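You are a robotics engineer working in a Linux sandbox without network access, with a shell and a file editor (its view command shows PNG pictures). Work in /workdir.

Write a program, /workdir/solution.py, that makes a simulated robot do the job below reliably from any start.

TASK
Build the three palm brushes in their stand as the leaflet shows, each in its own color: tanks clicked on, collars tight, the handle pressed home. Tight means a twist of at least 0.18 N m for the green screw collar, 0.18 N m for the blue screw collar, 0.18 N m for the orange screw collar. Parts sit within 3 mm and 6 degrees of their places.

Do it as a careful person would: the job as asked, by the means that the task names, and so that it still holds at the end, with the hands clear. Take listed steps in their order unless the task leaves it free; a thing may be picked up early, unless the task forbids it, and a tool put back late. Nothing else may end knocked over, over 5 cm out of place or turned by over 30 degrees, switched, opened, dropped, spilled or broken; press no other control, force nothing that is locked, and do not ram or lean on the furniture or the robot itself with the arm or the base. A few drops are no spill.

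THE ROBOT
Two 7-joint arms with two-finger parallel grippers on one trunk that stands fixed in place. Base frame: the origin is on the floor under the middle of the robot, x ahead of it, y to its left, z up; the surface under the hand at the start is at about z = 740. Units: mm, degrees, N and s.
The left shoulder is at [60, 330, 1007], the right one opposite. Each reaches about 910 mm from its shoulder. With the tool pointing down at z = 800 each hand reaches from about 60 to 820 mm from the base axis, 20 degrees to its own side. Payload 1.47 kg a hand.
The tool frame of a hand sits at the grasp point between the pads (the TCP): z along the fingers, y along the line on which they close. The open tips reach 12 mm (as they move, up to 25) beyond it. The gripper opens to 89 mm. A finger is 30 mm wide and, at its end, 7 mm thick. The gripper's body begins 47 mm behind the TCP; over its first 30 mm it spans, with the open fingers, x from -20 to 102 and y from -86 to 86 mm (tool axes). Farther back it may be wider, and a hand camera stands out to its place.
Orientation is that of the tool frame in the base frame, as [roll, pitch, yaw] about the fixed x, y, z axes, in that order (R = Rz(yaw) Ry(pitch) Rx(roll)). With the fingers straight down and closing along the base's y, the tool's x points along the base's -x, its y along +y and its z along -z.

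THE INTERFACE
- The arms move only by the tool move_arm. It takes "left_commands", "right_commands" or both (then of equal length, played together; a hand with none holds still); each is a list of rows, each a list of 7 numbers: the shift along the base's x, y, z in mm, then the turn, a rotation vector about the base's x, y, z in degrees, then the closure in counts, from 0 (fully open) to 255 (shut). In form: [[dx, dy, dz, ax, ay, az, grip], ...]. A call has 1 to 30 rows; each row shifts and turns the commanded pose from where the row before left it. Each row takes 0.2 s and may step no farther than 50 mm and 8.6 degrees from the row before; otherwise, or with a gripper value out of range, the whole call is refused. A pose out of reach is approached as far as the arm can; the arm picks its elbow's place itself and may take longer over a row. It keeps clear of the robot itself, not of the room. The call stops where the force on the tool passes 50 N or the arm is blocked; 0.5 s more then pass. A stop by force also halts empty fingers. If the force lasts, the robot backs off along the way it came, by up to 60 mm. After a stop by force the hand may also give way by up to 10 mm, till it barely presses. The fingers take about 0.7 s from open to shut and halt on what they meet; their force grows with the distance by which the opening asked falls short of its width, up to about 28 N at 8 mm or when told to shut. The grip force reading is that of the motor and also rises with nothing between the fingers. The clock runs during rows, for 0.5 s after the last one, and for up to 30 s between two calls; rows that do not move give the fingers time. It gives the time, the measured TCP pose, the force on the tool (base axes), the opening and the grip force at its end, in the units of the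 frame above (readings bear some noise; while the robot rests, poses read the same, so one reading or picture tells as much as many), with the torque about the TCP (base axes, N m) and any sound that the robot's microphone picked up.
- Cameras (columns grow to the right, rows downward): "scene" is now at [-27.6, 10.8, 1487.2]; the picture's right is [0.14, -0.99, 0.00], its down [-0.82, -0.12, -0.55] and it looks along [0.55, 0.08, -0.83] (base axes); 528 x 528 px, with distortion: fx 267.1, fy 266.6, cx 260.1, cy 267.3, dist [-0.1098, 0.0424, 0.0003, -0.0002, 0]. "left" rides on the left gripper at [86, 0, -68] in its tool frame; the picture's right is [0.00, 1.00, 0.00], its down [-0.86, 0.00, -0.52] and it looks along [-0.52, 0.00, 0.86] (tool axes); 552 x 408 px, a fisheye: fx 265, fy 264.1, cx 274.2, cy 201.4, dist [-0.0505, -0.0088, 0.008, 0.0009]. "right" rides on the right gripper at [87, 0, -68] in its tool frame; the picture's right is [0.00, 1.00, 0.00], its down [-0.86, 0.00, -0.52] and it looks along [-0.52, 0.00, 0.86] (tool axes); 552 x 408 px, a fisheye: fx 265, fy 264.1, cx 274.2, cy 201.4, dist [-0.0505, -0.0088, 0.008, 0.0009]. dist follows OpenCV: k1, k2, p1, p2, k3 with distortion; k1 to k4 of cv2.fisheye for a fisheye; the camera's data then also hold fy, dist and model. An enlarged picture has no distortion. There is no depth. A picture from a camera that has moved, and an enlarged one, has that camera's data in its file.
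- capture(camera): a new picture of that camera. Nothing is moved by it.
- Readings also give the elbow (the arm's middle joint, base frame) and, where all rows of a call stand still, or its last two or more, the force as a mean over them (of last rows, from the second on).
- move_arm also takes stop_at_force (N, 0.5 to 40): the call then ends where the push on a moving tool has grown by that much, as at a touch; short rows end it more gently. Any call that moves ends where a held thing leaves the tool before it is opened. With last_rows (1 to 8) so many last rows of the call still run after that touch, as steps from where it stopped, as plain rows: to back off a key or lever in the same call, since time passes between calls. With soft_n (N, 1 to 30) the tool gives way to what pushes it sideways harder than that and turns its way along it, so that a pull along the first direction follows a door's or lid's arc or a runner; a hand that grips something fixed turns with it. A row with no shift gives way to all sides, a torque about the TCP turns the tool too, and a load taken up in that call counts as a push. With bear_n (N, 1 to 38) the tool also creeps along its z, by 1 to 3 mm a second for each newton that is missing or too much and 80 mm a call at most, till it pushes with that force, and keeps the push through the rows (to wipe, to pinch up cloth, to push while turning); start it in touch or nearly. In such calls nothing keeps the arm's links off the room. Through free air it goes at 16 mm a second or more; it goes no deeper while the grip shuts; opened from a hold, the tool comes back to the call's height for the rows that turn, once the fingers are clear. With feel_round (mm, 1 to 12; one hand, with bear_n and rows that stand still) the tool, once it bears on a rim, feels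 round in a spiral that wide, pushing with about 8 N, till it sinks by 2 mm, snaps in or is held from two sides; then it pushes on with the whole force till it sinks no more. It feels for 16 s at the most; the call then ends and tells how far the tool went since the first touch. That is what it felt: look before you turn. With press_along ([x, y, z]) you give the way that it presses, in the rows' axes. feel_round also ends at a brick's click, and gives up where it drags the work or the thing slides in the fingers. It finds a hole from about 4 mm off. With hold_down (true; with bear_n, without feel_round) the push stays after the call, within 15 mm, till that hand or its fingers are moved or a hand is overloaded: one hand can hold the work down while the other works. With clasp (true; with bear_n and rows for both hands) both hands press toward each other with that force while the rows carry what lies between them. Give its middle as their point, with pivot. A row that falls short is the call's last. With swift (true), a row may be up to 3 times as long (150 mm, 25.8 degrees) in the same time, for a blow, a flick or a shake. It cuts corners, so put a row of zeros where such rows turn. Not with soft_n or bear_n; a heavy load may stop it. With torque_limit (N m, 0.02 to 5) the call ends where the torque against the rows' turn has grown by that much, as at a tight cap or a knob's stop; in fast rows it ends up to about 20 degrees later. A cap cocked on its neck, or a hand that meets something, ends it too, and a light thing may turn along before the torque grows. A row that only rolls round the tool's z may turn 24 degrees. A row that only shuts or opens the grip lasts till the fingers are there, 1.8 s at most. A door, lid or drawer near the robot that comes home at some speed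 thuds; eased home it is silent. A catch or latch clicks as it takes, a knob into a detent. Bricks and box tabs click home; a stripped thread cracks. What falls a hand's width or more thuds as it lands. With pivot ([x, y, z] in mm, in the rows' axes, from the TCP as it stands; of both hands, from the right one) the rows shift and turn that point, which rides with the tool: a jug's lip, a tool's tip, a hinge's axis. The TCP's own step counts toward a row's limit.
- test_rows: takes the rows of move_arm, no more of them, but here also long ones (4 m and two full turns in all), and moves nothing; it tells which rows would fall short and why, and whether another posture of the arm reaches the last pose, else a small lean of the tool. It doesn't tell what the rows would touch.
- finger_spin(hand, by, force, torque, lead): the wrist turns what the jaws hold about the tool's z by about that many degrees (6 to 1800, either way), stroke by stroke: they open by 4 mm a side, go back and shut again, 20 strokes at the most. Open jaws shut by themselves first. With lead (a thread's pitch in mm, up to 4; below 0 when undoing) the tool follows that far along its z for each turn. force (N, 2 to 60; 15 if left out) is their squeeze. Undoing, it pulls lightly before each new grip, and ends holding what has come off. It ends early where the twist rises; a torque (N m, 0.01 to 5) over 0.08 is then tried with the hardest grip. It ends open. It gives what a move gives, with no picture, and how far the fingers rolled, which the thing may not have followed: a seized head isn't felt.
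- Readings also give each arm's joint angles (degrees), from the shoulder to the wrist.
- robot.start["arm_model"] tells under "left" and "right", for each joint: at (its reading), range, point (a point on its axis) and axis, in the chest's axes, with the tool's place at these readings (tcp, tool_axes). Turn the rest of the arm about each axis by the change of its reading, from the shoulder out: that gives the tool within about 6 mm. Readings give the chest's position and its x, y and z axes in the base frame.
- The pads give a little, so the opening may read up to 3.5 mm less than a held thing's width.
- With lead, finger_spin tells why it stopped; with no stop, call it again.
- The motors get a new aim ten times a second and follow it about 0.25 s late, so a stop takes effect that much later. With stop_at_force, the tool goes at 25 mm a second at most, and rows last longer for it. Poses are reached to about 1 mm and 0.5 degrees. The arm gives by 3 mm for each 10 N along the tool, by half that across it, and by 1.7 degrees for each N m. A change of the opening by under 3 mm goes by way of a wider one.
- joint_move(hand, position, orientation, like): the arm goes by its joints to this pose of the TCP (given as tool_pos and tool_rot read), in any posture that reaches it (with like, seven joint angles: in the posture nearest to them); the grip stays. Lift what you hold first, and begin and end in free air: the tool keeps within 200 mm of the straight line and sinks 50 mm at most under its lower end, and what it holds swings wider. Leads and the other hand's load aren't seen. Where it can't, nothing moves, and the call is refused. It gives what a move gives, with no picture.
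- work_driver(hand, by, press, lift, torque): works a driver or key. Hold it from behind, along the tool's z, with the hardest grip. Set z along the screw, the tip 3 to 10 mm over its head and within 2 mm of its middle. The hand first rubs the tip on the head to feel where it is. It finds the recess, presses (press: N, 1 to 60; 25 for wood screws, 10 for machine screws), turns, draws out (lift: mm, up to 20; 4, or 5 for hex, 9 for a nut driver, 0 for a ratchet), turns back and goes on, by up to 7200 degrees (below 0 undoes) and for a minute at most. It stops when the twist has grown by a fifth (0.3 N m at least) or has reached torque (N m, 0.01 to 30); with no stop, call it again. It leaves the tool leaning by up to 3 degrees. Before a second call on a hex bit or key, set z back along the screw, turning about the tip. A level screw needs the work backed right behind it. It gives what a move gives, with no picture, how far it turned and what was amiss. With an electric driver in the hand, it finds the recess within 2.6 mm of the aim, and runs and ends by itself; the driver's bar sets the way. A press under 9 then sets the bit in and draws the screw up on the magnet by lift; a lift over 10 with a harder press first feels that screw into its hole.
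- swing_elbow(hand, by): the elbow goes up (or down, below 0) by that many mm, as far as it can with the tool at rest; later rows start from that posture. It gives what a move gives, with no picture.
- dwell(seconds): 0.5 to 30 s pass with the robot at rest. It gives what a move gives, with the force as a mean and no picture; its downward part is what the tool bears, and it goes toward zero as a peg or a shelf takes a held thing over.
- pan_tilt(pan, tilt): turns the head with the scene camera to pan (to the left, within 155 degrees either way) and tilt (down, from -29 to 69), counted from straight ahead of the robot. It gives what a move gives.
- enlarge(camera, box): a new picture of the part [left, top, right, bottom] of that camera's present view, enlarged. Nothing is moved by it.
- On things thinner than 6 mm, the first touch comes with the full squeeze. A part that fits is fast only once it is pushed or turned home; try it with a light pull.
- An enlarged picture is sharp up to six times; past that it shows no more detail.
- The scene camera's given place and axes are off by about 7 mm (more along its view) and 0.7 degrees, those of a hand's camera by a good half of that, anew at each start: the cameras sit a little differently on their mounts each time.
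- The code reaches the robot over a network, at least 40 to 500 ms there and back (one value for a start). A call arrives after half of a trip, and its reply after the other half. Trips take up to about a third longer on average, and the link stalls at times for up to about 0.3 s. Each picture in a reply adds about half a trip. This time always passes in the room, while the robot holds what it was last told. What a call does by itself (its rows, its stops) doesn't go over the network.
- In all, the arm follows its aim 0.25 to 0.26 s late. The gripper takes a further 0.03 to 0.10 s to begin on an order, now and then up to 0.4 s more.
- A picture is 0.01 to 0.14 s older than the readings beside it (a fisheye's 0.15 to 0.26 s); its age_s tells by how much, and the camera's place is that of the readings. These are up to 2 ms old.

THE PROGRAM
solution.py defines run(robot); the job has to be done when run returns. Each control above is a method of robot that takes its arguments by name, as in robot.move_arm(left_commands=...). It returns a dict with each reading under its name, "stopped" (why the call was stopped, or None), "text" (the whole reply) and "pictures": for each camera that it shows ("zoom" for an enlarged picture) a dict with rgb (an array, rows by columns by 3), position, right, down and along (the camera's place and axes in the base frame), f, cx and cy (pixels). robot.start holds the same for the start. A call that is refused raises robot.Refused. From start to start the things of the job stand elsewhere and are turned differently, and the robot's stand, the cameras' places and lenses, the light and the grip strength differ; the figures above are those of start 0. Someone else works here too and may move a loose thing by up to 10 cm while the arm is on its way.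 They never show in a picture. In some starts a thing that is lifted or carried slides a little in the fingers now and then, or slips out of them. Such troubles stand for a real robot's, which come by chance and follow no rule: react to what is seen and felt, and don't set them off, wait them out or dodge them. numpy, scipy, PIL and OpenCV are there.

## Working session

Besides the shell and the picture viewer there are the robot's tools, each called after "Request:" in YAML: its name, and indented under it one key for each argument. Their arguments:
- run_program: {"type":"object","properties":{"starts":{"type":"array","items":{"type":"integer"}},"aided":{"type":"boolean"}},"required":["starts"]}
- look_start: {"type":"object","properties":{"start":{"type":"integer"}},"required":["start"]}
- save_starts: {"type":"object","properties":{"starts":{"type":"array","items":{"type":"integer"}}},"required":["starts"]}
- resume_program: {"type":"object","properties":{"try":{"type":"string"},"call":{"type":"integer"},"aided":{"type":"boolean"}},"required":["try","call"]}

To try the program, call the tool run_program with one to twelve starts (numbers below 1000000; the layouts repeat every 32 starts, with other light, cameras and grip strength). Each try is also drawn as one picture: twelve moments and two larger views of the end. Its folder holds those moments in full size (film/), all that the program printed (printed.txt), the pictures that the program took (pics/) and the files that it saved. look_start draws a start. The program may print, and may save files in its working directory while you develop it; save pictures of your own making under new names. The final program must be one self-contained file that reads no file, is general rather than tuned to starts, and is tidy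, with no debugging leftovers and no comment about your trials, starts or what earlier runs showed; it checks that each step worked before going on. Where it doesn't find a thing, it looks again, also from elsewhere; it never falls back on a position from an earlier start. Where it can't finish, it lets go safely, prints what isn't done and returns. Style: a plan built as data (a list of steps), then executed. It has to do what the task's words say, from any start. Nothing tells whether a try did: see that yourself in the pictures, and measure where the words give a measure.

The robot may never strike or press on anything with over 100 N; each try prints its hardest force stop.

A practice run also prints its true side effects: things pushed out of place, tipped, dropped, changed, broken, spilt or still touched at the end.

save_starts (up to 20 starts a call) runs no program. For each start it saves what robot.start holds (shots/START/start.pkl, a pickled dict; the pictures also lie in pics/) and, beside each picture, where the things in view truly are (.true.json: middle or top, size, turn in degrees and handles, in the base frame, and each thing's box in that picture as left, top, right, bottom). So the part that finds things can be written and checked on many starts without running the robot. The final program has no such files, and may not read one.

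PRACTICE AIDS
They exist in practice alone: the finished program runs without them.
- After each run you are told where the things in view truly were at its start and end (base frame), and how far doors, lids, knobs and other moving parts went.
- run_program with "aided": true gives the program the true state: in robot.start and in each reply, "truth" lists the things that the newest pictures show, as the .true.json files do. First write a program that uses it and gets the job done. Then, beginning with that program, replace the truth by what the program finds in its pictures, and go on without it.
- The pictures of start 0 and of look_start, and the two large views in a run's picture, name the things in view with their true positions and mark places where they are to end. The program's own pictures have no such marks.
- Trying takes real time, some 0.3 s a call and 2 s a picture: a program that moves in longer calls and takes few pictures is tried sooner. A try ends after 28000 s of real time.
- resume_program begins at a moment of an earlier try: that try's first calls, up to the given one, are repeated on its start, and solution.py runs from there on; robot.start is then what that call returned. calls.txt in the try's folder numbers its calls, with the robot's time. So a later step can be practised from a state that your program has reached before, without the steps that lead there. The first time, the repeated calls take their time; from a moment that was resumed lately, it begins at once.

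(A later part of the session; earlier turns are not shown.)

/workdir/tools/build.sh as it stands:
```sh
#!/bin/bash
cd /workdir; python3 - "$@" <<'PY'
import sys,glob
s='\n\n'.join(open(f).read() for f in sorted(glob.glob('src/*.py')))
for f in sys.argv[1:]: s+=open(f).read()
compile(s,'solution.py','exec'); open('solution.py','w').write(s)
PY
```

```bash
cd /workdir && cat src/a_head.py src/b_geometry.py src/e_room.py src/f_arm.py
```

```text
"""Build three palm brushes in their stand and press the carrying handle home.

The head camera surveys the table. Each hand calibrates its own camera on the stand's
color dots and then measures every part, on the table, in its fingers and in its place,
by fitting the part's outline to the picture. Parts that lean, lie or stand on their
head are first set upright. Units: mm, degrees, N, N m.
"""
import itertools
import re
from collections import Counter, namedtuple
from functools import cached_property, lru_cache

import cv2
import numpy as np
from numpy.linalg import norm
from scipy.optimize import least_squares
from scipy.spatial.distance import cdist
from scipy.spatial.transform import Rotation

COLORS = ("green", "blue", "orange")

# Heights in the base frame.
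TABLE_Z = 740.0
BOARD_Z = TABLE_Z + 12
PLATE_Z = BOARD_Z + 10

# The kit, in the stand's frame: origin under the middle seat, x away from the robot.
SEAT_PITCH = 86.0
DOT_AREA = 630.0
Surface = namedtuple("Surface", "centre half top")
PLATE = Surface((12, 0), (54, 130), PLATE_Z)
BOARD = Surface((-38, 0), (155, 385), BOARD_Z)
TABLE = Surface((160, 300), (400, 715), TABLE_Z)
LEAFLET_SIZE, LEAFLET_LEAN = (420.0, 297.0), 27.0
SOCKET_X, SOCKET_TOP = 53.0, PLATE_Z + 14
HANDLE_HOME, HANDLE_LEGS = (-38.0, -350.0, BOARD_Z), (-42.0, 42.0)
# The stand's rings and sockets, and the board's holders: x, y, radius and top.
RINGS = ([(0, y * SEAT_PITCH, 31, PLATE_Z + 10) for y in (-1, 0, 1)]
         + [(SOCKET_X, y, 9, SOCKET_TOP) for y in HANDLE_LEGS])
HOLDERS = ([(-138, y, 10, BOARD_Z + (13 if y > 0 else 24)) for y in range(-120, 121, 48)]
           + [(HANDLE_HOME[0] + x, HANDLE_HOME[1], 8, BOARD_Z + 16) for x in HANDLE_LEGS])


class Trouble(Exception):
    """Something did not work out; the step may be tried again."""


def attempt(words, action, *arguments):
    """Do something; if there is trouble, say so and give False."""
    try:
        action(*arguments)
    except Trouble as trouble:
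        print(f"{words}: {trouble}")
        return False
    return True
# ------------------------------------------------------------------ geometry

UP = np.array([0.0, 0.0, 1.0])


def vec(*values):
    return np.array(values, float)


def unit(v):
    return v / np.maximum(norm(v, axis=-1, keepdims=True), 1e-9)


def spin(rotvec):
    """Rotation matrix of a rotation vector in degrees."""
    return cv2.Rodrigues(np.radians(np.asarray(rotvec, float)))[0]


def rotvec(matrix):
    return Rotation.from_matrix(matrix).as_rotvec(degrees=True)


def angle(a, b):
    return float(np.degrees(np.arccos(np.clip(unit(a) @ unit(b), -1, 1))))


def swing(a, b):
    """The shortest rotation vector that takes direction a to direction b."""
    axis = np.cross(a, b)
    if norm(axis) < 1e-6:
        axis = np.cross(a, vec(0.6, 0.8, 0))
    return unit(axis) * angle(a, b)


def heading(v):
    return float(np.degrees(np.arctan2(v[1], v[0])))


def level(degrees):
    """The level unit vector with this heading."""
    return vec(np.cos(np.radians(degrees)), np.sin(np.radians(degrees)), 0)


def wrap(degrees):
    return (degrees + 180) % 360 - 180


def downward(yaw, lean=0.0, toward=0.0):
    """Tool axes: fingers down, camera at heading yaw, then the fingers leaned toward a heading."""
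    return spin(level(toward - 90) * lean) @ spin(UP * yaw) @ np.diag([1.0, -1.0, -1.0])


def lean_and_yaw(axes):
    """Split tool axes into a level rotation vector and the yaw that precedes it."""
    lean = swing(-UP, axes[:, 2])
    return lean, heading(spin(-lean) @ axes[:, 0])


class Frame:
    """An origin p and axes R (as columns)."""

    def __init__(self, p, R=None):
        self.p = np.array(p, float)
        self.R = np.eye(3) if R is None else np.array(R, float)

    @classmethod
    def along(cls, p, axis):
        return cls(p, spin(swing(UP, axis)))

    @property
    def axis(self):
        return self.R[:, 2]

    @property
    def yaw(self):
        return heading(self.R[:, 0])

    def out(self, points):
        return np.asarray(points, float) @ self.R.T + self.p

    def into(self, points):
        return (np.asarray(points, float) - self.p) @ self.R

    def shifted(self, by):
        return Frame(self.p + by, self.R)

    def turned(self, by, about):
        turn = spin(by)
        return Frame(about + turn @ (self.p - about), turn @ self.R)

    def inverse(self):
        return Frame(-self.p @ self.R, self.R.T)

    def __matmul__(self, other):
        return Frame(self.out(other.p), self.R @ other.R)


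BASE = Frame(np.zeros(3))
# ------------------------------------------------------------------ obstacles


class Block:
    """An obstacle: a box, or a cylinder about z if only radius and half height are given."""

    def __init__(self, frame, half):
        self.frame, self.half = frame, vec(*half)
        self.bound = norm(self.half)

    def distance(self, points):
        local = self.frame.into(points)
        if len(self.half) == 2:
            local = np.stack([np.hypot(local[..., 0], local[..., 1]), local[..., 2]], axis=-1)
        outside = np.abs(local) - self.half
        return norm(np.maximum(outside, 0), axis=-1) + np.minimum(outside.max(axis=-1), 0)


class Cluster:
    """An obstacle made of balls (x, y, z, radius) given in a frame."""

    def __init__(self, frame, balls):
        self.points, self.radii = frame.out(balls[:, :3]), balls[:, 3]
        self.frame = Frame(self.points.mean(axis=0))
        self.bound = (norm(self.points - self.frame.p, axis=1) + self.radii).max()

    def distance(self, points):
        return (norm(points[..., None, :] - self.points, axis=-1) - self.radii).min(axis=-1)


def nearby(blocks, point, within):
    return [block for block in blocks if block.distance(point) < within]


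def clearance(blocks, frame, balls, enough=30.0):
    """Least distance between the blocks and balls given in a frame."""
    points = frame.out(balls[:, :3])
    middles = np.array([block.frame.p for block in blocks]).reshape(-1, 3)
    gaps = cdist(middles, points) - balls[:, 3] - np.reshape([block.bound for block in blocks], (-1, 1))
    least = enough
    for i in np.flatnonzero(gaps.min(axis=1) < enough):
        near = gaps[i] < least
        if near.any():
            least = min(least, (blocks[i].distance(points[near]) - balls[near, 3]).min())
    return least


def lattice(xs, ys, zs, radius=0.0):
    return np.array(list(itertools.product(xs, ys, zs, [radius])), float)


PAD_HALF_WIDTH = 15.0
PAD_LENGTH = 38.0
FULL_OPENING = 88.5
HAND_BODY = np.vstack([
    lattice([-13, 0, 13], np.linspace(-42, 42, 7), [-57], 12),
    lattice([-14, 14], np.linspace(-38, 38, 5), [-75, -95], 17),
    lattice([-15, 15], [-33, 0, 33], [-115, -138], 23),
    lattice([-43], [-8, 8], [-90, -106], 17),
    lattice([0], [0], [-165], 44),
    lattice([0], [-50], [-165], 20),
    lattice([0], [0], [-205, -245], 52),
    lattice([87], [0], [-80], 25),
    lattice([65], [0], [-98], 14),
    lattice([47], [0], [-112], 14),
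])


def tip_reach(opening):
    """How far the finger tips stand beyond the TCP at this opening."""
    return 25.5 - 57 + np.sqrt(57 ** 2 - (opening / 2 - 7.5) ** 2)


def finger_balls(opening):
    y, tip = opening / 2, tip_reach(opening)
    across = np.linspace(-PAD_HALF_WIDTH, PAD_HALF_WIDTH, 7)
    one = np.vstack(
        [lattice(across, [y, y + 7], tip - vec(0, 5, 12, 20, 29, PAD_LENGTH)),
         lattice([-3, 3], [y + 8], tip - vec(15, 23, 31, 39), 5.5),
         lattice([-7, 0, 7], [y + 11], tip - vec(45, 55), 7.5)]
        + [lattice([0], [y + 13 + s], [tip - 48 - s], 9) for s in (7, 14, 21, 28)])
    return np.vstack([one, one * vec(1, -1, 1, 1)])


def hand_balls(opening):
    return np.vstack([finger_balls(opening), HAND_BODY])
# ------------------------------------------------------------------ arms

SHUT = 255
MAX_ROWS = 30
OUT_OF_REACH = "out of reach"
STANDOFF = 65.0
CRUISE_Z = BOARD_Z + 62     # hand and load travel above any loose part, seen or not


class Link:
    """The connection to the robot; keeps the newest readings."""

    def __init__(self, robot):
        self.robot = robot
        self.readings = robot.start
        self.snapped = None     # True after the sound of a snap fit going home, False after one coming apart

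    def __call__(self, control, **arguments):
        try:
            reply = getattr(self.robot, control)(**arguments)
        except self.robot.Refused as refusal:
            raise Trouble(f"{control} was refused: {refusal}") from refusal
        if "left_tool_pos" in reply:
            self.readings = reply
        for line in reply["text"].splitlines():
            for sound in re.findall("snap|pop", line) * line.startswith("heard"):
                self.snapped = sound == "snap"
        return reply


class Chain:
    """Kinematics of one arm."""

    def __init__(self, model, chest):
        self.zero = vec(*model["at"])
        self.low, self.high = (np.array(model["range"]) + [8, -8]).T
        self.low[3], self.high[3] = 36, 166     # neither stretched nor folded
        self.points = chest.out(model["point"])
        self.axes = unit(np.array(model["axis"]) @ chest.R.T)
        self.tool = chest @ Frame(model["tcp"], np.array(model["tool_axes"]).T)

    def forward(self, joints):
        """The tool's frame, and a point on and the axis of each joint."""
        R, p = np.eye(3), np.zeros(3)
        points, axes = [], []
        for point, axis, turn in zip(self.points, self.axes, joints - self.zero):
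            points.append(p + R @ point)
            axes.append(R @ axis)
            R = R @ spin(axis * turn)
            p = points[-1] - R @ point
        return Frame(p, R) @ self.tool, np.array(points), np.array(axes)

    def solve(self, joints, goal, rounds=8, elbow=None):
        """The nearest joint angles for a tool frame, or None. elbow fixes the third joint."""
        joints = joints.copy()
        if elbow is not None:
            joints[2] = elbow
        for _ in range(rounds):
            tool, points, axes = self.forward(joints)
            miss = np.r_[(goal.p - tool.p) / 300, cv2.Rodrigues(goal.R @ tool.R.T)[0].ravel()]
            if norm(miss) < 3e-3:
                return joints
            jacobian = np.vstack([np.cross(axes, tool.p - points).T / 300, axes.T])
            if elbow is not None:
                jacobian[:, 2] = 0
            step = jacobian.T @ np.linalg.solve(jacobian @ jacobian.T + 1e-4 * np.eye(6), miss)
            joints += np.degrees(step) * min(1, 0.4 / np.abs(step).max())
        return None

    def allowed(self, joints):
        return bool(np.all((joints > self.low) & (joints < self.high)) and 42 < joints[3] < 160)

    @staticmethod
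    def natural(joints):
        """Whether neither the shoulder, the elbow nor the wrist is turned far round."""
        return bool(np.all(np.abs(joints[:5:2]) < [100, 55, 100]))

    def follow(self, joints, path):
        """The postures along a path of tool frames, or None if the arm cannot follow it."""
        low, high = np.minimum(self.low, joints - 2), np.maximum(self.high, joints + 2)
        postures = []
        for goal in path:
            before, joints = joints, self.solve(joints, goal)
            if joints is None or np.any((joints < low) | (joints > high)):
                return None
            if np.abs(joints - before).max() > 40:
                return None
            postures.append(joints)
        return postures

    def postures(self, goal):
        """Postures with the elbow up for a tool frame."""
        bearing = heading(goal.p - 270 * goal.axis - self.points[0]) * self.axes[0][2]
        if norm(goal.p - 270 * goal.axis - self.points[0]) > 730:
            return
        for elbow, wrist in itertools.product((5, -25, 35), ((0, 60), (0, -50))):
            joints = vec(bearing - elbow, 25, elbow, 110, *wrist, 0)
            tool, _, axes = self.forward(joints)
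            turn = goal.R @ (spin(swing(tool.axis, goal.axis)) @ tool.R).T
            joints[6] = rotvec(turn) @ goal.axis * np.sign(axes[6] @ tool.axis)
            joints = self.solve(joints, goal, rounds=25, elbow=elbow)
            if joints is not None and self.allowed(wrap(joints)):
                yield wrap(joints)

    def limb_balls(self, joints):
        """Balls around the forearm and the wrist."""
        tool, points, axes = self.forward(joints)
        elbow, wrist = points[3:5]
        back = axes[4] * np.sign(axes[4] @ (elbow - wrist))
        middles = np.vstack([np.linspace(elbow, wrist, 7), (wrist + tool.out([0, 0, -225])) / 2, wrist + 42 * axes[5],
                             np.linspace(wrist - 50 * axes[5], wrist + 300 * back, 5)])
        return np.c_[middles, np.full(len(middles), 54.0)]


def sweep(start, goal, step, turn, long_way=False, bow=0.0):
    """Tool frames from start (left out) to goal, at most step mm and turn degrees apart. It may bow to the left."""
    (lean0, yaw0), (lean1, yaw1) = lean_and_yaw(start.R), lean_and_yaw(goal.R)
    way, twist = goal.p - start.p, wrap(yaw1 - yaw0)
    if long_way:
        twist -= np.copysign(360, twist)
    total = np.hypot(twist, norm(lean1 - lean0)) + 0.3 * min(abs(twist), norm(lean1 - lean0))
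    count = int(np.ceil(max(norm(way) / step, total / turn, 1)))
    aside = bow * np.cross(UP, way) / max(norm(way), 200)
    return [Frame(start.p + s * way + 4 * s * (1 - s) * aside,
                  spin(lean0 + s * (lean1 - lean0)) @ downward(yaw0 + s * twist))
            for s in np.linspace(0, 1, count + 1)[1:]]


def rows_through(*corners, long_way=False, bow=0.0):
    """Tool frames for a brisk move through these corners, with a pause in each."""
    path = []
    for a, b in zip(corners, corners[1:]):
        turns = norm(rotvec(b.R @ a.R.T)) > 0.01
        if turns or norm(b.p - a.p) > 0.01:
            path += sweep(a, b, 50, 18, long_way and turns, bow) + [b]
    return path[:-1] or [corners[-1]]


# Rows to a first place, a move by the joints from there if needed, and rows to the goal.
Route = namedtuple("Route", "first posture last")


def standoff(tool):
    return tool.shifted(-STANDOFF * tool.axis)


def lifted(frame, height):
    return frame.shifted(UP * max(height - frame.p[2], 0))


class Router:
    """Searches for a way from where an arm is to a goal."""

    def __init__(self, arm, goal, blocks, opening, then):
        self.arm, self.chain, self.blocks, self.then = arm, arm.chain, blocks, then
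        self.start, self.goal, self.balls = arm.aim, goal, arm.balls(opening)
        self.gaps = np.array([clearance(blocks, end, self.balls) for end in (self.start, goal)])
        self.long_way = abs(arm.winding(goal) - arm.winding(self.start)
                            + wrap(arm.bearing(goal.p) - arm.bearing(self.start.p))) > 180

    def flies_high(self, frame):
        return np.min(frame.out(self.balls[:, :3])[:, 2] - self.balls[:, 3]) >= CRUISE_Z

    def clear(self, *corners, **manner):
        """Whether these legs keep their distance; near the ends they may come as close as those are."""
        for a, b in zip(corners, corners[1:]):
            for frame in sweep(a, b, 20, 12, **manner):
                away = norm(frame.p[:2] - [self.start.p[:2], self.goal.p[:2]], axis=1)
                need = min(16, *self.gaps - 1.5 + 0.1 * away)
                if (away.min() > 40 and not self.flies_high(frame)
                        or clearance(self.blocks, frame, self.balls, need + 1) < need):
                    return False
        return True

    def posture_after(self, joints, path):
        postures = self.chain.follow(joints, path)
        if postures and clearance(self.blocks, BASE, np.vstack([*map(self.chain.limb_balls, postures)]), 1) > 0:
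            return postures[-1]
        return None

    def ways_out(self, end, height, upright):
        """Clear pairs of corners that lead from an end into free air."""
        axes = downward(lean_and_yaw(end.R)[1]) if upright else end.R
        homeward = (self.arm.shoulder + vec(400, 0, 0) - end.p) * [1, 1, 0]
        for first in (lifted(end, height), end.shifted(UP * 20), end.shifted(-50 * end.axis)):
            for share in (0, 0.3, 0.7) * self.clear(end, first):
                second = Frame(lifted(end, height).p + share * homeward, axes)
                if self.clear(first, second):
                    yield first, second

    def routes(self):
        """Routes, the simplest first, each with the posture in which it ends."""
        start, goal, top = self.start, self.goal, max(self.start.p[2], self.goal.p[2])
        if self.gaps[1] < 1:
            return
        for bow in (0, 50, -50):
            for height in (0, top, top + 25, top + 60, top + 110, top + 170):
                a, b, manner = lifted(start, height), lifted(goal, height), dict(long_way=self.long_way, bow=bow)
                if self.clear(a, b, **manner) and self.clear(start, a) and self.clear(b, goal):
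                    path = rows_through(start, a, b, goal, **manner)
                    posture = self.posture_after(self.arm.joints, path + self.then)
                    if posture is not None:
                        yield Route([], None, path), posture
                        break
        for upright, height in itertools.product((True, False), TABLE_Z + vec(190, 260, 340)):
            for corners in self.ways_out(start, height, upright):
                first = rows_through(start, *corners)
                joints = self.posture_after(self.arm.joints, first)
                if joints is not None:
                    for b, d in itertools.islice(self.ways_out(goal, height, upright), 5):
                        yield from self.crossings(first, joints, [d] + rows_through(d, b, goal))
                    break

    def crossings(self, first, joints, last):
        """Routes that join two paths through free air."""
        for long_way in (self.long_way, not self.long_way):
            path = rows_through(first[-1], last[0], long_way=long_way) + last
            posture = self.posture_after(joints, path + self.then)
            if posture is not None and self.clear(first[-1], last[0], long_way=long_way):
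                yield Route([], None, first + path), posture
        for posture in self.chain.postures(last[0]):
            ending = self.posture_after(posture, last + self.then)
            between = np.linspace(joints, posture, int(np.abs(posture - joints).sum() / 18) + 6)
            frames = [self.chain.forward(angles)[0] for angles in between]
            if ending is None or not all(clearance(self.blocks, frame, self.balls) > 25 and self.flies_high(frame)
                                         and clearance(self.blocks, BASE, self.chain.limb_balls(angles)) > 10
                                         for frame, angles in zip(frames, between)):
                continue
            if self.arm.load or self.arm.stiff:
                ending = self.posture_after(joints, frames + last + self.then)
                if ending is not None:
                    yield Route([], None, first + frames + last), ending
            else:
                yield Route(first, posture, last), posture


class Arm:
    """One arm with its hand: readings, moves by rows, and routes around obstacles."""

    def __init__(self, link, side):
        self.link, self.side = link, side
        start = link.robot.start
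        chest = Frame(start["chest position"], np.array(start["chest axes"]).T)
        self.chain = Chain(start["arm_model"][side], chest)
        self.shoulder = self.chain.points[0]
        self.outward = np.sign(self.shoulder[1])
        self.rest = Frame([300, 520 * self.outward, TABLE_Z + 290], downward(10 * self.outward))
        self.eye = Eye(link, side, start["pictures"][side])
        self.mount = self.tool.inverse() @ Eye.given(self.eye.lens)
        self.aim = self.tool    # where the rows so far have sent the tool
        self.closure = 0
        self.load = None        # the part in the fingers, in the tool's frame
        self.engaged = False    # whether the fingers are down among things
        self.stiff = False      # whether a move by the joints has just been refused
        self.barred = []        # tool frames that have lately led to trouble
        self.in_vain = []       # holds, as kind and axis of the part, in which it found no way to the seat

    def reading(self, name):
        return self.link.readings[f"{self.side}_{name}"]

    @property
    def tool(self):
        turn = Rotation.from_euler("xyz", self.reading("tool_rot"), degrees=True)
        return Frame(self.reading("tool_pos"), turn.as_matrix())

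    @property
    def joints(self):
        return vec(*self.reading("joint angles"))

    @property
    def opening(self):
        return self.reading("gripper_width")

    @property
    def force(self):
        return vec(*self.reading("contact_force"))

    @property
    def twist(self):
        return self.reading("ft_torque")[2]

    @property
    def rests(self):
        return norm(self.aim.p - self.rest.p) < 25

    def bearing(self, point):
        return heading(point - self.shoulder)

    def winding(self, tool):
        """About how far the wrist is rolled from its middle in this tool frame."""
        return wrap(lean_and_yaw(tool.R)[1] - self.bearing(tool.p - 270 * tool.axis))

    def effort(self, tool):
        """How little a tool frame suits the arm, coming from where it is."""
        winding, reach = self.winding(tool), norm(tool.p - 250 * tool.axis - self.shoulder)
        return (0.3 * angle(tool.axis, -UP) + 0.03 * abs(winding - self.winding(self.aim)) + 0.03 * abs(winding)
                + 0.02 * norm(tool.p - self.shoulder) + 0.15 * max(280 - reach, 0, reach - 660))

    def reaches(self, first, *then, at_ease=False):
        if any(norm(first.p - frame.p) < 40 and norm(rotvec(first.R @ frame.R.T)) < 25 for frame in self.barred):
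            return False
        return any(self.chain.follow(joints, then) is not None for joints in self.chain.postures(first)
                   if Chain.natural(joints) or not at_ease)

    def look(self, point, radius):
        """A view from the hand's camera, with the hand itself left out."""
        tool, y, tip = self.tool, self.opening / 2 - 0.7, tip_reach(self.opening)
        view = self.eye.look(tool @ self.mount, point, radius)
        view.hide(tool.out(lattice([-24, 24], [-54, 54], [-45, -60])[:, :3]))
        finger = np.vstack([lattice([-14, 14], [y, y + 13], [tip]), lattice([-14, 14], [y, y + 26], [-45])])
        for side in (1, -1):
            view.hide(tool.out(finger[:, :3] * [1, side, 1]))
        return view

    def commands(self, path):
        rows = [np.r_[b.p - a.p, rotvec(b.R @ a.R.T)] for a, b in zip([self.aim, *path], path)]
        return {f"{self.side}_commands": [row.round(4).tolist() + [self.closure] for row in rows]}

    def can_follow(self, path):
        """Whether the robot itself expects the tool to get through these frames."""
        text = self.link("test_rows", **self.commands(path[::-1 - len(path) // MAX_ROWS][::-1]))["text"]
        shortfalls = re.findall(r"short by ([\d.]+) mm and ([\d.]+) degrees", text)
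        return all(float(by) < 2.5 for shortfall in shortfalls for by in shortfall)

    def play(self, path, still=0, **options):
        """Send the tool through these frames, one a row. Gives why it stopped, if it did."""
        path = list(path)
        path += [path[-1] if path else self.aim] * still
        for first in range(0, len(path), MAX_ROWS):
            frames = path[first:first + MAX_ROWS]
            reply = self.link("move_arm", **self.commands(frames), **options)
            short = norm(self.tool.p - frames[-1].p) + norm(rotvec(self.tool.R @ frames[-1].R.T))
            short *= "swift" in options
            stopped = reply["stopped"] or (OUT_OF_REACH if OUT_OF_REACH in reply["text"] or short > 20 else None)
            self.aim = self.tool if stopped or short > 3 or "bear_n" in options else frames[-1]
            if stopped:
                return stopped
        return None

    def move(self, goal, step=20.0, turn=8.0, **options):
        return self.play(sweep(self.aim, goal, step, turn), **options)

    def shift(self, by, **options):
        return self.move(self.aim.shifted(by), **options)

    def roll_room(self, way):
        """How far the wrist can roll: seen from above, to the left (way 1) or to the right (way -1)."""
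        sense = way * np.sign(self.chain.forward(self.joints)[2][6, 2])
        return min(self.chain.high[6], -self.chain.low[6]) - 10 - sense * self.joints[6]

    def roll(self, by, wait=0, **options):
        """Turn the upright hand about its own axis, after so many rows at rest."""
        turns = np.linspace(0, by, int(abs(by) / 22) + 2)[1:]
        return self.play([self.aim] * wait + [Frame(self.aim.p, self.aim.R @ spin(-UP * turn)) for turn in turns],
                         **options)

    def trim(self, goal, within=0.4, rounds=4):
        """Work off the small error that a move leaves; with a load, the error at its foot."""
        point = self.load.frame.p if self.load else np.zeros(3)
        miss = goal.out(point) - self.tool.out(point)
        for _ in range(rounds):
            if norm(miss[:2]) > within or abs(miss[2]) > 2 * within:
                self.shift(miss * min(0.8, 3 / norm(miss)), still=1)
                miss = goal.out(point) - self.tool.out(point)
        self.aim = Frame(goal.p - miss, self.aim.R)

    def set_opening(self, opening):
        """Ask for this opening with the next rows."""
        self.closure = int(np.clip(round(252 - 2.83 * opening), 0, SHUT))

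    def open(self, opening):
        self.set_opening(opening)
        self.play([], still=1)
        self.load = None

    def shut(self):
        self.closure = SHUT
        self.play([], still=1)

    def close_in(self, tool):
        """Go the last stretch to a tool frame, stopping at a touch."""
        self.engaged = True
        if self.move(tool, step=5, stop_at_force=5, still=1):
            self.barred.append(standoff(tool))
            raise Trouble(f"the {self.side} hand met something")
        self.trim(tool, within=0.7)

    def back_off(self, still=0):
        """Let go and draw the fingers back."""
        if self.closure == SHUT:
            self.open(self.opening + 10)
        self.move(standoff(self.aim), still=still)
        self.engaged = False

    def balls(self, opening=None):
        balls = hand_balls(max(self.opening, opening or 0))
        return balls if self.load is None else np.vstack([balls, self.load.balls()])

    def blocks(self):
        """The arm as an obstacle to the other one, which gives it a wide berth while it rests."""
        limbs = self.chain.limb_balls(self.joints) + [0, 0, 0, 90 * self.rests]
        return [Cluster(self.tool, self.balls()), Cluster(BASE, limbs)]

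    def route(self, goal, blocks, opening=None, then=()):
        """A clear way to goal from which the arm can also go through the frames in then, or None."""
        router, awkward = Router(self, goal, blocks, opening, list(then)), None
        for route, posture in router.routes():
            if route.first and not self.can_follow(route.first):
                continue
            if route.posture is None and not self.can_follow([*route.last, *then]):
                if self.can_follow(route.last[:len(route.last) // 2 + 1]):
                    self.barred.append(goal)
                    return None
            elif Chain.natural(posture) or self.load:
                return route
            else:
                awkward = awkward or route
        return awkward

    def feel_way(self, goal):
        """Go slowly to a goal to which no route is known, stopping at a touch."""
        height = max(self.aim.p[2], goal.p[2]) + min(norm((goal.p - self.aim.p)[:2]), 120)
        if any(self.move(frame, step=10, stop_at_force=4) for frame in (lifted(self.aim, height), lifted(goal, height), goal)):
            raise Trouble(f"the {self.side} hand met something")

    def travel(self, route, still=3):
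        stopped = self.play(route.first, swift=True)
        if route.posture is not None and not stopped:
            turn = Rotation.from_matrix(route.last[0].R).as_euler("xyz", degrees=True)
            self.stiff = True
            stopped = self.link("joint_move", hand=self.side, position=route.last[0].p.tolist(),
                                orientation=turn.tolist(), like=route.posture.tolist())["stopped"]
            self.aim = self.tool
        stopped = stopped or self.play(route.last, still=still, swift=True)
        self.stiff = False
        if stopped == OUT_OF_REACH:
            self.barred.append(route.last[-1])
        if stopped:
            raise Trouble(f"the {self.side} hand did not arrive: {stopped}")
```

```bash
cd /workdir && cat src/g_bench.py src/h_plan.py src/i_scout.py
```

```text
# ------------------------------------------------------------------ what stands where

STACK = ("head", "valve", "tank", "plunger", "button", "collar")
OWN_COLORS = {"valve": "red", "plunger": "white", "handle": "wood"}


def sight_lines(view, part):
    """Points between a camera and a part, off the part and off what it is stacked with."""
    points = np.linspace(part.corners[::37], view.camera.p, 40).reshape(-1, 3)
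    points = points[norm((points - part.centre)[:, :2], axis=1) > 30]
    return np.c_[np.vstack([points, view.camera.p]), np.zeros(len(points) + 1)]


class Bench:
    """The stand, the leaflet and the parts, as they were last seen."""

    def __init__(self, stand, order, leaflet):
        self.stand, self.order, self.leaflet = stand, order, leaflet
        self.loose = []
        self.built = {}     # by kind and by the brush that it belongs to
        self.clicked = {}    # by brush, whether its tank is clicked on; None stands for the handle
        self.stops = []     # where parts have been set down on their way

    def unbuilt(self):
        places = [*itertools.product(STACK, COLORS), ("handle", None)]
        return [(kind, OWN_COLORS.get(kind, brush)) for kind, brush in places if (kind, brush) not in self.built]

    def missing(self):
        return list((Counter(self.unbuilt()) - Counter((part.kind, part.color) for part in self.loose)).elements())

    def stack(self, brush):
        return [self.built[kind, brush] for kind in FITTINGS if (kind, brush) in self.built]

    def seat(self, kind, brush):
        """The part as it will sit when it has been put in."""
        if kind == "handle":
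            place, axes = self.stand.out([SOCKET_X, 0, 0]), self.stand.R @ spin(UP * 90)
        else:
            wide = [part for part in self.stack(brush)[:STACK.index(kind)] if part.shape.radius > 20]
            place, axes = wide[-1].centre if wide else self.seat_centre(brush), self.stand.R
        return Part(kind, OWN_COLORS.get(kind, brush), Frame([*place[:2], FITTINGS[kind].seat], axes))

    def seat_centre(self, brush):
        return self.stand.out(seat_place(brush, self.order))

    def move_stand(self, frame):
        stand = Stand(frame, self.stand.home)
        self.built = {place: part.at(stand @ self.stand.inverse() @ part.frame) for place, part in self.built.items()}
        self.stand = stand

    def grounds(self):
        return [Block(self.stand.frame_of(surface) @ Frame([*surface.centre, surface.top - 20]), (*surface.half, 20))
                for surface in (TABLE, BOARD, PLATE)]

    def things(self, without=None):
        """All that stands on the ground, as obstacles."""
        width, height = LEAFLET_SIZE
        blocks = [Block(self.leaflet @ Frame([15, 0, height / 2]), (21, width / 2 + 8, height / 2 + 10))]
        blocks += [Block(frame @ Frame([x, y, top - 15]), (radius, 15))
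                   for frame, posts in ((self.stand, RINGS), (self.stand.home, HOLDERS)) for x, y, radius, top in posts]
        blocks += [block for part in self.loose if part is not without for block in part.blocks(3)]
        return blocks + [block for part in self.built.values() for block in part.blocks()]

    def blocks(self, without=None):
        return self.grounds() + self.things(without)

    def hide_in(self, view, target=None):
        """Leave all that is known out of a view, except for a target and what lies behind it."""
        width, height = LEAFLET_SIZE
        face = self.leaflet.out(lattice([0], np.linspace(-0.5, 0.5, 22) * width, np.linspace(0, height, 16))[:, :3])
        others = [part for part in [*self.loose, *self.built.values()] if part is not target]
        behind = np.zeros_like(view.hidden)
        for hull, blocks in [(face, self.things()[:1])] + [piece for part in others for piece in part.pieces()]:
            hull = hull[view.camera.into(hull)[:, 2] > 30]
            if len(hull) > 2:
                in_front = target is None or clearance(blocks, BASE, sight_lines(view, target), 1) < 0
                cover(view.hidden if in_front else behind, view.project(hull), 255, 2)
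        if target is not None:
            cover(behind, view.project(target.corners), 0, int(12 * view.scale(target.centre)))
            view.hidden |= behind

    def free_spots(self, near, count=10):
        """Level places with room round them, the best first."""
        grid = self.stand.home.out(lattice(range(-165, 100, 20), range(-300, 520, 20), [BOARD_Z + 8])[:, :3])
        room = np.min([block.distance(grid) for block in self.things()], axis=0)
        spots = []
        used = sum(norm(grid - stop, axis=1) < 50 for stop in self.stops[-3:-1])
        for i in np.argsort(0.12 * norm(grid - near, axis=1) - np.minimum(room, 100) + 20 * used):
            grounds = grounds_near(self.stand, grid[i], 42)
            if (room[i] > 42 and grounds in ([BOARD_Z], [TABLE_Z]) and len(spots) < count
                    and all(norm(grid[i] - spot) > 50 for spot in spots)):
                spots.append(vec(*grid[i, :2], grounds[0]))
        return spots
# ------------------------------------------------------------------ choosing grasps and placings

# What a grasp can be good for, with the cost of the detour that this means.
PURPOSES = {"seat": 0, "upright": 100, "lying": 200}
FALLS = {"seat": [0], "upright": [0], "lying": [0, 2.5, 5, 8]}  # how far above its place a part may be let go
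SKEWS = (0, 15, -15, 25, 30, -30, 35, -45, 45, -55, 60, -60, 75, -75, 90, -90, 120, -120, 125, -145, 150, -150)
LIFT, DRAG, LEAST_GAP, MOST_LEAN = 28.0, 36.0, 1.2, 66.0

Grasp = namedtuple("Grasp", [
    "cost", "arm", "tool", "width", "opening",
    "blind",    # whether the camera sees badly from its standoff
    "way",      # how the hand moves first with the part
], defaults=[UP * LIFT])
Placing = namedtuple("Placing", "purpose goal tool route")


def skewed(skew):
    """Tool axes in a part's frame: the fingers close across its axis and lean against it by skew."""
    return spin([0, skew, 0]) @ downward(0)


@lru_cache(None)
def holds(kind, band, skew, purpose):
    """Where the TCP may lie in a part's frame for a grasp, and what each falls short by; the best first."""
    shape, fitting, axes, tip = SHAPES[kind], FITTINGS[kind], skewed(skew), tip_reach(band.width)
    middle = UP * (band.low + band.high) / 2
    places = middle - lattice(np.arange(-16, 17, 2), [0], tip - np.arange(-8, 21, 0.75))[:, :3] @ axes.T

    def on_pad(points, side, end):
        x, _, z = np.moveaxis((points - places[:, None]) @ axes, 2, 0)
        return (np.abs(x) < PAD_HALF_WIDTH + side) & (z < tip + end) & (z > tip - PAD_LENGTH + 6), x, tip - z

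    touch, across, depth = on_pad(UP * np.arange(band.low + 0.25, band.high, 0.5)[:, None], -3, -0.8)
    length = touch.sum(axis=1) / 2
    across, depth = (np.sum(values * touch, axis=1) / np.maximum(2 * length, 1) for values in (across, depth))
    lack = 40 / (np.minimum(length, 16) + 1) + 0.3 * np.abs(across) + 0.1 * np.abs(depth - 16)
    wider = shape.edges[np.abs(shape.edges[:, 1]) > band.width / 2 + 0.5, :3]
    good = (length >= 2.5) & ~on_pad(wider, 1, 0.9)[0].any(axis=1)
    x, _, z = np.moveaxis(places[:, None] + vec([-PAD_HALF_WIDTH, 0, tip], [PAD_HALF_WIDTH, 0, tip]) @ axes.T, 2, 0)
    above = {"seat": z - fitting.free + fitting.drop, "upright": z, "lying": x * np.sign(skew) + shape.radius}
    fall = np.maximum(LEAST_GAP + 0.6 - above[purpose].min(axis=1), 0)
    good, lack = good & (fall <= max(FALLS[purpose])), lack + 1.2 * fall
    order = np.argsort(lack[good])
    return places[good][order], lack[good][order]


def pinches(part, axes):
    """Where the TCP may lie to pinch a part with these tool axes, what each place falls short by, and the width."""
    skin = (part.frame.out(part.shape.edges[:, :3]) - part.centre) @ axes
    x, y, z = skin.T
    width = np.ptp(y)
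    tips = lattice(range(-20, 21, 2), [y.min() + width / 2], z.min() + np.arange(4, 30))[:, :3]
    on_pad = (np.abs(x - tips[:, :1]) < PAD_HALF_WIDTH - 3) & (z < tips[:, 2:] - 2)
    tips, on_pad = tips[on_pad.any(axis=1)], on_pad[on_pad.any(axis=1)]
    bulges = np.where(on_pad, np.array([[y], [-y]]), -np.inf)
    touch = bulges > bulges.max(axis=2, keepdims=True) - 0.4
    one, other = touch @ skin / touch.sum(axis=2, keepdims=True)
    short, slant = 1 - (one - other)[:, 1] / width, norm((one - other)[:, ::2], axis=1) / width
    across, _, depth = (tips - (one + other) / 2).T
    lack = 100 * short + 20 * slant + 0.3 * np.abs(across) + 0.3 * np.abs(depth - 16)
    good = (short < 0.08) & (slant < 0.45) & (width < FULL_OPENING - 20)
    return Frame(part.centre, axes).out(tips[good] - UP * tip_reach(width)), lack[good], width


def cheapest_first(grasps):
    return sorted(filter(None, grasps), key=lambda grasp: grasp.cost)


def end_frames(purpose, shape, seat):
    """The ways a part may be turned when it is put down for a purpose."""
    tips = [spin([0, 90, 0]), spin([0, -90, 0])] if purpose == "lying" else [np.eye(3)]
    return [spin(UP * yaw) @ seat.frame.R @ tip for yaw in range(0, 360, 15 if shape.round else 180) for tip in tips]


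def room_for(blocks, tool, width, opening):
    """How much room the hand has to come, to close and to lift; or to set down, to open and to leave."""
    shut, wide = hand_balls(width), hand_balls(opening)
    return min([clearance(blocks, tool.shifted(-back * tool.axis), wide, 14) for back in (0, 15, 38, STANDOFF)]
               + [clearance(blocks, tool.shifted(UP * up), shut, 14) for up in (0, LIFT / 2, LIFT)])


class Planner:
    """Finds how a part can get to its seat, if need be by way of a stop on the board."""

    def __init__(self, bench, arms, seat):
        self.bench, self.arms, self.seat = bench, arms, seat
        self.can_seat, self.surroundings = lru_cache(None)(self.can_seat), lru_cache(None)(self.surroundings)

    def others(self, arm):
        return [block for other in self.arms if other is not arm for block in other.blocks()]

    def can_seat(self, arm, band, skew):
        places, _ = holds(self.seat.kind, band, skew, "seat")
        grip, blocks = Frame(places[0], skewed(skew)), self.bench.blocks()
        release = self.seat.frame.p + UP * self.seat.fitting.drop
        tools = [Frame(release, axes) @ grip for axes in end_frames("seat", self.seat.shape, self.seat)]
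        return any(room_for(blocks, tool, band.width, band.width + 10) > 0
                   and arm.reaches(tool.shifted(UP * 60), tool, standoff(tool))
                   for tool in sorted(tools, key=arm.effort))

    def options(self, part, purposes):
        """Hand, axes and purpose of every grasp to be thought of, each with the least that it costs."""
        part = part.facing(np.cross(UP, part.frame.axis) if 1 < part.tilt < 179 else level(90))
        for turn, skew in itertools.product(range(0, 360, 15 if part.shape.round else 180), SKEWS):
            frame = part.frame @ Frame(np.zeros(3), spin(UP * turn))
            tool = Frame(part.centre, frame.R @ skewed(skew))
            if angle(tool.axis, -UP) > MOST_LEAN:
                continue
            for arm in self.arms:
                tried = sum(kind == part.kind and angle(axis, UP @ skewed(skew)) < 12 for kind, axis in arm.in_vain)
                effort = arm.effort(tool) + 0.02 * norm(arm.aim.p - tool.p) + 70 * tried
                for purpose, band in itertools.product(purposes, part.fitting.bands):
                    last_lean = skew - np.sign(skew) * 90 if purpose == "lying" else skew
                    if -62 < last_lean < 37 and (skew or purpose != "lying"):
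                        yield PURPOSES[purpose] + 0.6 * abs(last_lean) + effort, arm, frame, skew, band, purpose

    def surroundings(self, part):
        """What stands round a part, that with the ground, and what of it the finger tips may meet."""
        things = nearby(self.bench.things(part), part.centre, 350)
        blocks = self.bench.grounds() + things
        return things, blocks, nearby(blocks, part.centre, part.shape.bound + 45)

    def grasp(self, part, arm, axes, places, costs, width):
        """The best grasp with these tool axes at one of these places, or None."""
        things, blocks, close = self.surroundings(part)
        for opening in width + vec(20, 9):
            tips = np.vstack([lattice(np.linspace(-1, 1, 5) * PAD_HALF_WIDTH, vec(w, w + 14, -w, -w - 14) / 2,
                                      [tip_reach(w)]) for w in (width, opening)])[:, :3] @ axes.T
            gaps = np.min([block.distance(places[:, None] + tips).min(axis=1) for block in close]
                          + [np.full(len(places), 3.0)], axis=0)
            best = np.argmin(costs - gaps + 1000 * (gaps < LEAST_GAP))
            tool = Frame(places[best], axes)
            if (gaps[best] >= LEAST_GAP and room_for(blocks, tool, width, opening) >= LEAST_GAP - 0.1
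                    and arm.reaches(standoff(tool), tool, tool.shifted(UP * LIFT))):
                camera = standoff(tool).out(arm.mount.p)
                gaze = np.linspace([*camera, 0], [*part.centre, 12], 12)[:-2]
                blind = clearance(things, BASE, gaze) < 0 or angle(camera - part.centre, UP) > 62
                tight = 1.2 * (14 - room_for(things, tool, width, opening)) + 0.5 * (width + 20 - opening)
                awkward = not arm.reaches(standoff(tool), tool, at_ease=True)
                return Grasp(costs[best] + tight + 20 * blind + 40 * awkward, arm, tool, width, opening, blind)
        return None

    def grasps(self, part, purposes=tuple(PURPOSES)):
        """The grasps that are possible, the best first."""
        waiting = []
        for cost, arm, frame, skew, band, purpose in sorted(self.options(part, purposes), key=lambda way: way[0]):
            while waiting and waiting[0].cost <= cost + 3:
                yield waiting.pop(0)
            places, lacks = holds(part.kind, band, skew, purpose)
            if len(places) and (purpose != "seat" or self.can_seat(arm, band, skew)):
                grasp = self.grasp(part, arm, frame.R @ skewed(skew), frame.out(places), cost + lacks, band.width)
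                waiting = cheapest_first([*waiting, grasp])
        yield from waiting

    def any_grasps(self, part):
        """Grasps that are good enough to move a part: proper ones, then pinches on its outermost points."""
        yield from self.grasps(part, ("upright", "lying"))
        for lean in (0, 25, -25):
            ways = [(axes, *pinches(part, axes)) for axes in (downward(yaw, lean, yaw) for yaw in range(0, 360, 15))]
            yield from cheapest_first(
                self.grasp(part, arm, axes, places, lacks + arm.effort(Frame(part.centre, axes)), width)
                for axes, places, lacks, width in ways if len(places) for arm in self.arms)

    def drags(self, part):
        """Ways to set the shut finger tips on top of a part and to drag it into the open."""
        things, blocks, _ = self.surroundings(part)
        walls = things + [ground for ground in self.bench.grounds() if ground.frame.p[2] + 18 > part.bottom]
< truncated lines 261-273 >
...tool = Frame(crest, downward(bearing + turn, lean, bearing + 180)) @ Frame([edge, y, -tip_reach(0)])
                if (all(room_for(blocks, tool.shifted(share * way), 0, 0) > 0.8 for share in np.linspace(0, 1, 6))
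                        and arm.reaches(standoff(tool), tool, tool.shifted(way), at_ease=True)):
                    yield Grasp(0, arm, tool, 0, 0, True, way)

    def goals(self, arm, purpose):
        """The ways to put down the part in a hand for a purpose: the cost, how it is let go and how it ends."""
        load = arm.load
        spots = [self.seat.frame.p] if purpose == "seat" else self.bench.free_spots(self.seat.centre)
        for (rank, spot), axes in itertools.product(enumerate(spots), end_frames(purpose, load.shape, self.seat)):
            goal = load.at(Frame(spot, axes))
            goal = goal.shifted(UP * load.fitting.drop if purpose == "seat" else spot - [*goal.centre[:2], goal.bottom])
            averted = angle(goal.frame.axis, -level(arm.bearing(spot)))     # it will be taken from its top end
            for fall in FALLS[purpose]:
                yield 6 * rank + 0.5 * averted * (purpose == "lying") + 3 * fall, goal.shifted(UP * fall), goal

    def placings(self, arm):
        """Where and how the part in this hand can be put, the best first."""
        load, blocks, width = arm.load, self.bench.blocks(), arm.opening

        def possible(purpose, rise):
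            ways = [(cost, goal, end, goal.frame @ load.frame.inverse()) for cost, goal, end in self.goals(arm, purpose)]
            for _, goal, end, tool in sorted(ways, key=lambda way: way[0] + arm.effort(way[3])):
                if (angle(tool.axis, -UP) <= MOST_LEAN and room_for(blocks, tool, width, width + 10) >= 0
                        and clearance(blocks, tool, HAND_BODY) >= 4
                        and arm.reaches(tool.shifted(UP * rise), tool, standoff(tool))
                        and (purpose != "lying" or any(self.grasps(end, ("seat", "upright"))))):
                    yield goal, tool

        for purpose in PURPOSES if load.shape.round else ["seat"]:
            rise = LIFT + (load.fitting.mouth - load.fitting.seat) * (purpose == "seat")
            for goal, tool in itertools.islice(possible(purpose, rise), 8):
                route = arm.route(tool.shifted(UP * rise), blocks + self.others(arm), then=(tool, standoff(tool)))
                if route:
                    yield Placing(purpose, goal, tool, route)
# ------------------------------------------------------------------ looking around

GAZE = vec(-0.36, 0, 0.933)     # from a hand's camera past its fingers, in the tool's axes
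NEAR_TILES = [(0, 0), (0, 330), (0, -330)]
FAR_TILES = [(0, 660), (280, 380), (280, -330), (280, 700)]
SWEEP = sorted(itertools.product((-140, 60, 240), range(-330, 700, 190)), key=lambda place: norm(place))
# For the left hand: its yaw and lean, its camera's distance, and how far left of the middle seat it aims.
CALIBRATION_VIEWS = ((75, 0, 250, 70), (90, 0, 165, 0), (0, 0, 200, -60), (-90, 0, 165, 0), (-100, 0, 250, -50),
                     (-60, 30, 240, 0), (0, 0, 200, 70))


class Scout:
    """Finds and measures things with the three cameras, and keeps the bench up to date."""

    def __init__(self, link, arms):
        self.link, self.arms = link, arms
        self.head = Eye(link, "scene", link.robot.start["pictures"]["scene"])
        self.bench = None
        self.mirages = []   # sightings that a close look did not bear out
        self.vain_searches = 0

    def obstacles(self, arm):
        unknown = [Block(Frame([700, 0, TABLE_Z]), (500, 900, 150))]
        others = [block for other in self.arms if other is not arm for block in other.blocks()]
        return (self.bench.blocks() if self.bench else unknown) + others

    def park(self, *arms):
        for arm in arms:
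            for _ in range(4):
                if arm.rests:
                    break
                route = arm.route(arm.rest, self.obstacles(arm))
                if route:
                    arm.travel(route, still=0)
                else:
                    arm.shift(UP * 40, step=5, stop_at_force=8)
            else:
                raise Trouble(f"the {arm.side} hand has no clear way to its rest")

    def make_way(self, arm):
        self.park(*(other for other in self.arms if other is not arm))

    def from_head(self, point, radius):
        return self.head.look(Eye.given(self.head.lens), point, radius)

    def hover(self, arm, point, distance, yaws, lean=0.0):
        """Bring a hand's camera over a point, at the first of these yaws that it can take."""
        self.make_way(arm)
        for stretch, yaw in itertools.product((0, 12, 25, 40), yaws):
            axes = spin(level(arm.bearing(point) - 90) * stretch) @ downward(yaw, lean, yaw)
            goal = Frame(point - axes @ (arm.mount.p + distance * GAZE), axes)
            route = arm.reaches(goal) and arm.route(goal, self.obstacles(arm), FULL_OPENING)
            if route:
                arm.set_opening(FULL_OPENING)
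                arm.travel(route)
                return True
        return False

    def hovering(self, point, distance, sides=3):
        """Gives the nearer arm each time it has its camera over a point, from another side."""
        arm = min(self.arms, key=lambda arm: norm(point - arm.shoulder) + 0.3 * norm(point - arm.aim.p))
        for turn in np.roll([0, 100, -100], self.vain_searches)[:sides]:
            if self.hover(arm, point, distance, arm.bearing(point) + turn + vec(0, 45, -45)):
                yield arm

    def find_stand(self):
        self.park(*self.arms)
        for gaze in (None, (0, 52), (25, 48), (-25, 48)):
            if gaze:
                self.link("pan_tilt", pan=gaze[0], tilt=gaze[1])
                self.head.lens = self.link("capture", camera="scene")["pictures"]["scene"]
            for y in (0, 280, -280):
                view = self.from_head(vec(530, y, PLATE_Z), 240)
                view.gains = rough_gains(view)
                stand, order = stand_in(view) or (None, None)
                if stand:
                    self.head.gains = grey_gains(view, stand)
                    leaflet = leaflet_in(self.from_head(stand.out([200, 0, PLATE_Z]), 420), stand)
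                    if leaflet:
                        self.bench = Bench(stand, order, leaflet)
                        self.bench.loose = self.handle_in(self.from_head(stand.out(HANDLE_HOME), 240))
                        return
        raise Trouble("the stand and its leaflet were not found")

    def calibrate(self, side):
        arm, bench = next(arm for arm in self.arms if arm.side == side), self.bench
        eye, middle = arm.eye, bench.stand.out([0, 0, PLATE_Z])
        eye.correction, eye.offset = BASE, np.zeros(3)
        views, tools = [], []
        for yaw, lean, distance, y in np.multiply(CALIBRATION_VIEWS, [arm.outward, 1, 1, arm.outward]):
            if self.hover(arm, bench.stand.out([0, y, PLATE_Z]), distance, [yaw], lean):
                views.append(arm.look(middle, 115))
                tools.append(arm.tool)
        if len(views) < 5:
            raise Trouble(f"the {side} hand cannot view the stand")
        eye.offset = solve_offset(tools, [view.camera for view in views])
        eye.gains = np.median([grey_gains(view, bench.stand) for view in views], axis=0)
        for view in views:
            view.camera, view.gains = view.camera.shifted(eye.offset), eye.gains
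        eye.correction, bench.stand = solve_camera(views, bench.stand, bench.order, 4, 20)

    def calibrate_head(self):
        bench = self.bench
        self.park(*self.arms)
        self.head.correction = BASE
        view = self.from_head(bench.stand.out([0, 0, PLATE_Z]), 240)
        self.head.correction, _ = solve_camera([view], bench.stand, bench.order, 8, 0.05)
        bench.loose = []
        bench.leaflet = leaflet_in(self.from_head(bench.stand.out([200, 0, PLATE_Z]), 420), bench.stand) or bench.leaflet

    def handle_in(self, view):
        """The handle in its holders, as a list of one or of none."""
        home = self.bench.stand.home @ Frame(HANDLE_HOME)
        handle = max((track(view, Part("handle", "wood", home @ Frame(np.zeros(3), spin([lean, 0, 0]))), 12,
                            lambda part: (part.frame.p - home.p) / vec(3, 3, 0.5)) for lean in (-6, -3, 0, 3, 6)),
                     key=lambda part: part.score)
        return [handle] if handle.score > 0.3 else []

    def add_missing(self, views, least):
        """Take the missing parts that these views show into the bench's list. Gives them."""
        bench = self.bench
        for view in views:
            bench.hide_in(view)
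        found = parts_in(views, [want for want in bench.missing() if want[0] != "handle"], bench.stand)
        found = [part for part in found if part.score > least and not any(map(part.overlaps, bench.loose))]
        bench.loose += found
        return found

    def search_round(self, point, radius, distance, sides=1):
        return any(self.add_missing([arm.look(point, radius)], LIKELY) for arm in self.hovering(point, distance, sides))

    def survey(self):
        """Find the missing parts: from the head and, where that misses or doubts one, from close by."""
        bench = self.bench
        for tiles in (NEAR_TILES, FAR_TILES):
            if not bench.missing():
                return
            self.park(*self.arms)
            if ("handle", "wood") in bench.missing():
                bench.loose += self.handle_in(self.from_head(bench.stand.home.out(HANDLE_HOME) + UP * 65, 140))
            for part in self.add_missing([self.from_head(bench.stand.out([*tile, PLATE_Z]), 240) for tile in tiles], SEEN):
                if part.score < LIKELY or part.tilt > 5 or any(map(part.overlaps, self.mirages)):
                    bench.loose.remove(part)
                    self.search_round(part.centre, 75, 220, sides=2)
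        for place in SWEEP:
            if bench.missing():
                self.search_round(bench.stand.out([*place, BOARD_Z]), 160, 300)
        self.vain_searches += bool(bench.missing())

    def examine(self, arm, part):
        """Measure a loose part from where the hand is; it may have been moved."""
        bench = self.bench
        for radius in (part.shape.bound + 30, 150):
            view = arm.look(part.centre, radius)
            bench.hide_in(view, part)
            if part.shape.round:
                raised = part.bottom if part.bottom > PLATE_Z + 3 else 0
                found = [search(view, part.kind, part.color, view.project(part.centre), bench.stand, raised, [part.frame])]
                if found[0].score < SURE:
                    found += parts_in([view], [(part.kind, part.color)], bench.stand)
            else:
                found = self.handle_in(view)
            found = max(found, key=lambda seen: seen.score + 0.05 * seen.matches(part), default=None)
            if found and found.score > (CONFIRMED if found.matches(part) or not part.shape.round else LIKELY):
                bench.loose[bench.loose.index(part)] = found
                return found
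        bench.loose.remove(part)
        self.mirages.append(part)
        raise Trouble(f"the {part} is not where it was")

    def seated(self, arm, seat):
        """The part as a hand's camera sees it in its seat, or None if it does not sit there."""
        view = arm.look(seat.centre, seat.shape.bound + 22)
        self.bench.hide_in(view, seat)
        part = track(view, seat.showing_from(seat.fitting.shows), 4, pointing(UP, 1.5), bottom_at(seat.bottom))
        free = fit(view, part, pointing(UP, 6), bottom_at(seat.bottom, 5), reaches=(2, 1.2, 0.7, 0.5))
        most_tilt, most_rise = (4.5, 3) if seat.shape.radius > 10 else (12, 6)    # a pin is either in or well up
        if (part.score > 0.45 and norm(part.centre - seat.centre) < 4 and free.tilt < most_tilt
                and abs(free.centre[2] - seat.centre[2]) < most_rise):
            return seat.shifted((part.centre - seat.centre) * [1, 1, 0])
        return None

    def follow_stand(self):
        """Measure the stand again, by its outline: it is loose and may have been moved."""
        bench, flat = self.bench, (pointing(UP, 0.05), bottom_at(BOARD_Z, 0.02))
        for arm in self.hovering(bench.stand.out([0, 0, PLATE_Z]), 330):
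            known = Part("stand", "white", bench.stand.shifted(UP * BOARD_Z), shows_from=0)
            view = arm.look(known.centre, 165)
            bench.hide_in(view)
            found = track(view, known, 10, *flat)
            if found.score > LIKELY:
                if norm(found.corners - known.corners, axis=1).max() > 0.9:
                    bench.move_stand(found.frame)
                return
            view = arm.look(known.centre, 260)
            small = coarse(view, known.shape, known.centre)
            starts = [known.at(known.frame @ Frame([x, y, 0], spin(UP * turn))) for turn in range(-15, 16, 3)
                      for x, y in itertools.product((-90, -30, 30, 90), repeat=2)]
            found = max((best_shift(small, start, 35) for start in starts), key=lambda part: part.score)
            found = track(view, found, 5, *flat)
            if found.score > 0.4:
                bench.move_stand(found.frame)
        raise Trouble("the stand is not seen well")

    def look_at_seat(self, seat):
        sightings = (self.seated(arm, seat) for arm in self.hovering(seat.centre, 190 + seat.shape.height / 2))
        return next(filter(None, sightings), None)

    def inspect(self, brush):
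        """See how far a brush is really built, and whether its next part lies askew on it."""
        bench = self.bench
        for kind in STACK[len(bench.stack(brush))::-1] if brush else ["handle"]:
            known = bench.built.pop((kind, brush), None)
            part = self.look_at_seat(known or bench.seat(kind, brush))
            if part:
                bench.built[kind, brush] = part
                return
            seat = bench.seat(kind, brush)
            if brush and (kind, seat.color) in bench.missing() and self.find_askew(seat):
                return

    def find_askew(self, seat):
        """Whether a part is found on its seat without sitting in it; it then counts as loose."""
        for arm in self.hovering(seat.centre, 200, sides=2):
            view = arm.look(seat.centre, seat.shape.bound + 30)
            self.bench.hide_in(view, seat)
            part = max((search(view, seat.kind, seat.color, view.project(seat.centre + UP * up), self.bench.stand,
                               seat.bottom + up) for up in (0, seat.fitting.mouth - seat.bottom)),
                       key=lambda part: part.score)
            if part.score > LIKELY and part.bottom > seat.bottom - 4:
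                self.bench.loose.append(part)
                return True
        return False
```

```bash
cd /workdir && tools/build.sh && (timeout 500 python3 -u dev/mock.py 41 45 > tmp/mock1.txt 2>&1 & timeout 500 python3 -u dev/mock.py -hard 23 26 > tmp/mock2.txt 2>&1; wait); tail -n 12 tmp/mock1.txt tmp/mock2.txt | cut -c1-220
```

```text
==> tmp/mock1.txt <==
All three brushes are built and the handle is home.
41 [558.   65.2   0. ] clock 807 picks 22 jm 8 cpu 48
All three brushes are built and the handle is home.
45 [608.   29.3   0. ] clock 866 picks 24 jm 11 cpu 67

==> tmp/mock2.txt <==
put in the collar of the orange brush: there is no place for the orange collar
All three brushes are built and the handle is home.
23 [458.   46.2   0. ] clock 1045 picks 30 jm 18 cpu 104
All three brushes are built and the handle is home.
26 [608.  -14.8   0. ] clock 1110 picks 32 jm 19 cpu 93
```

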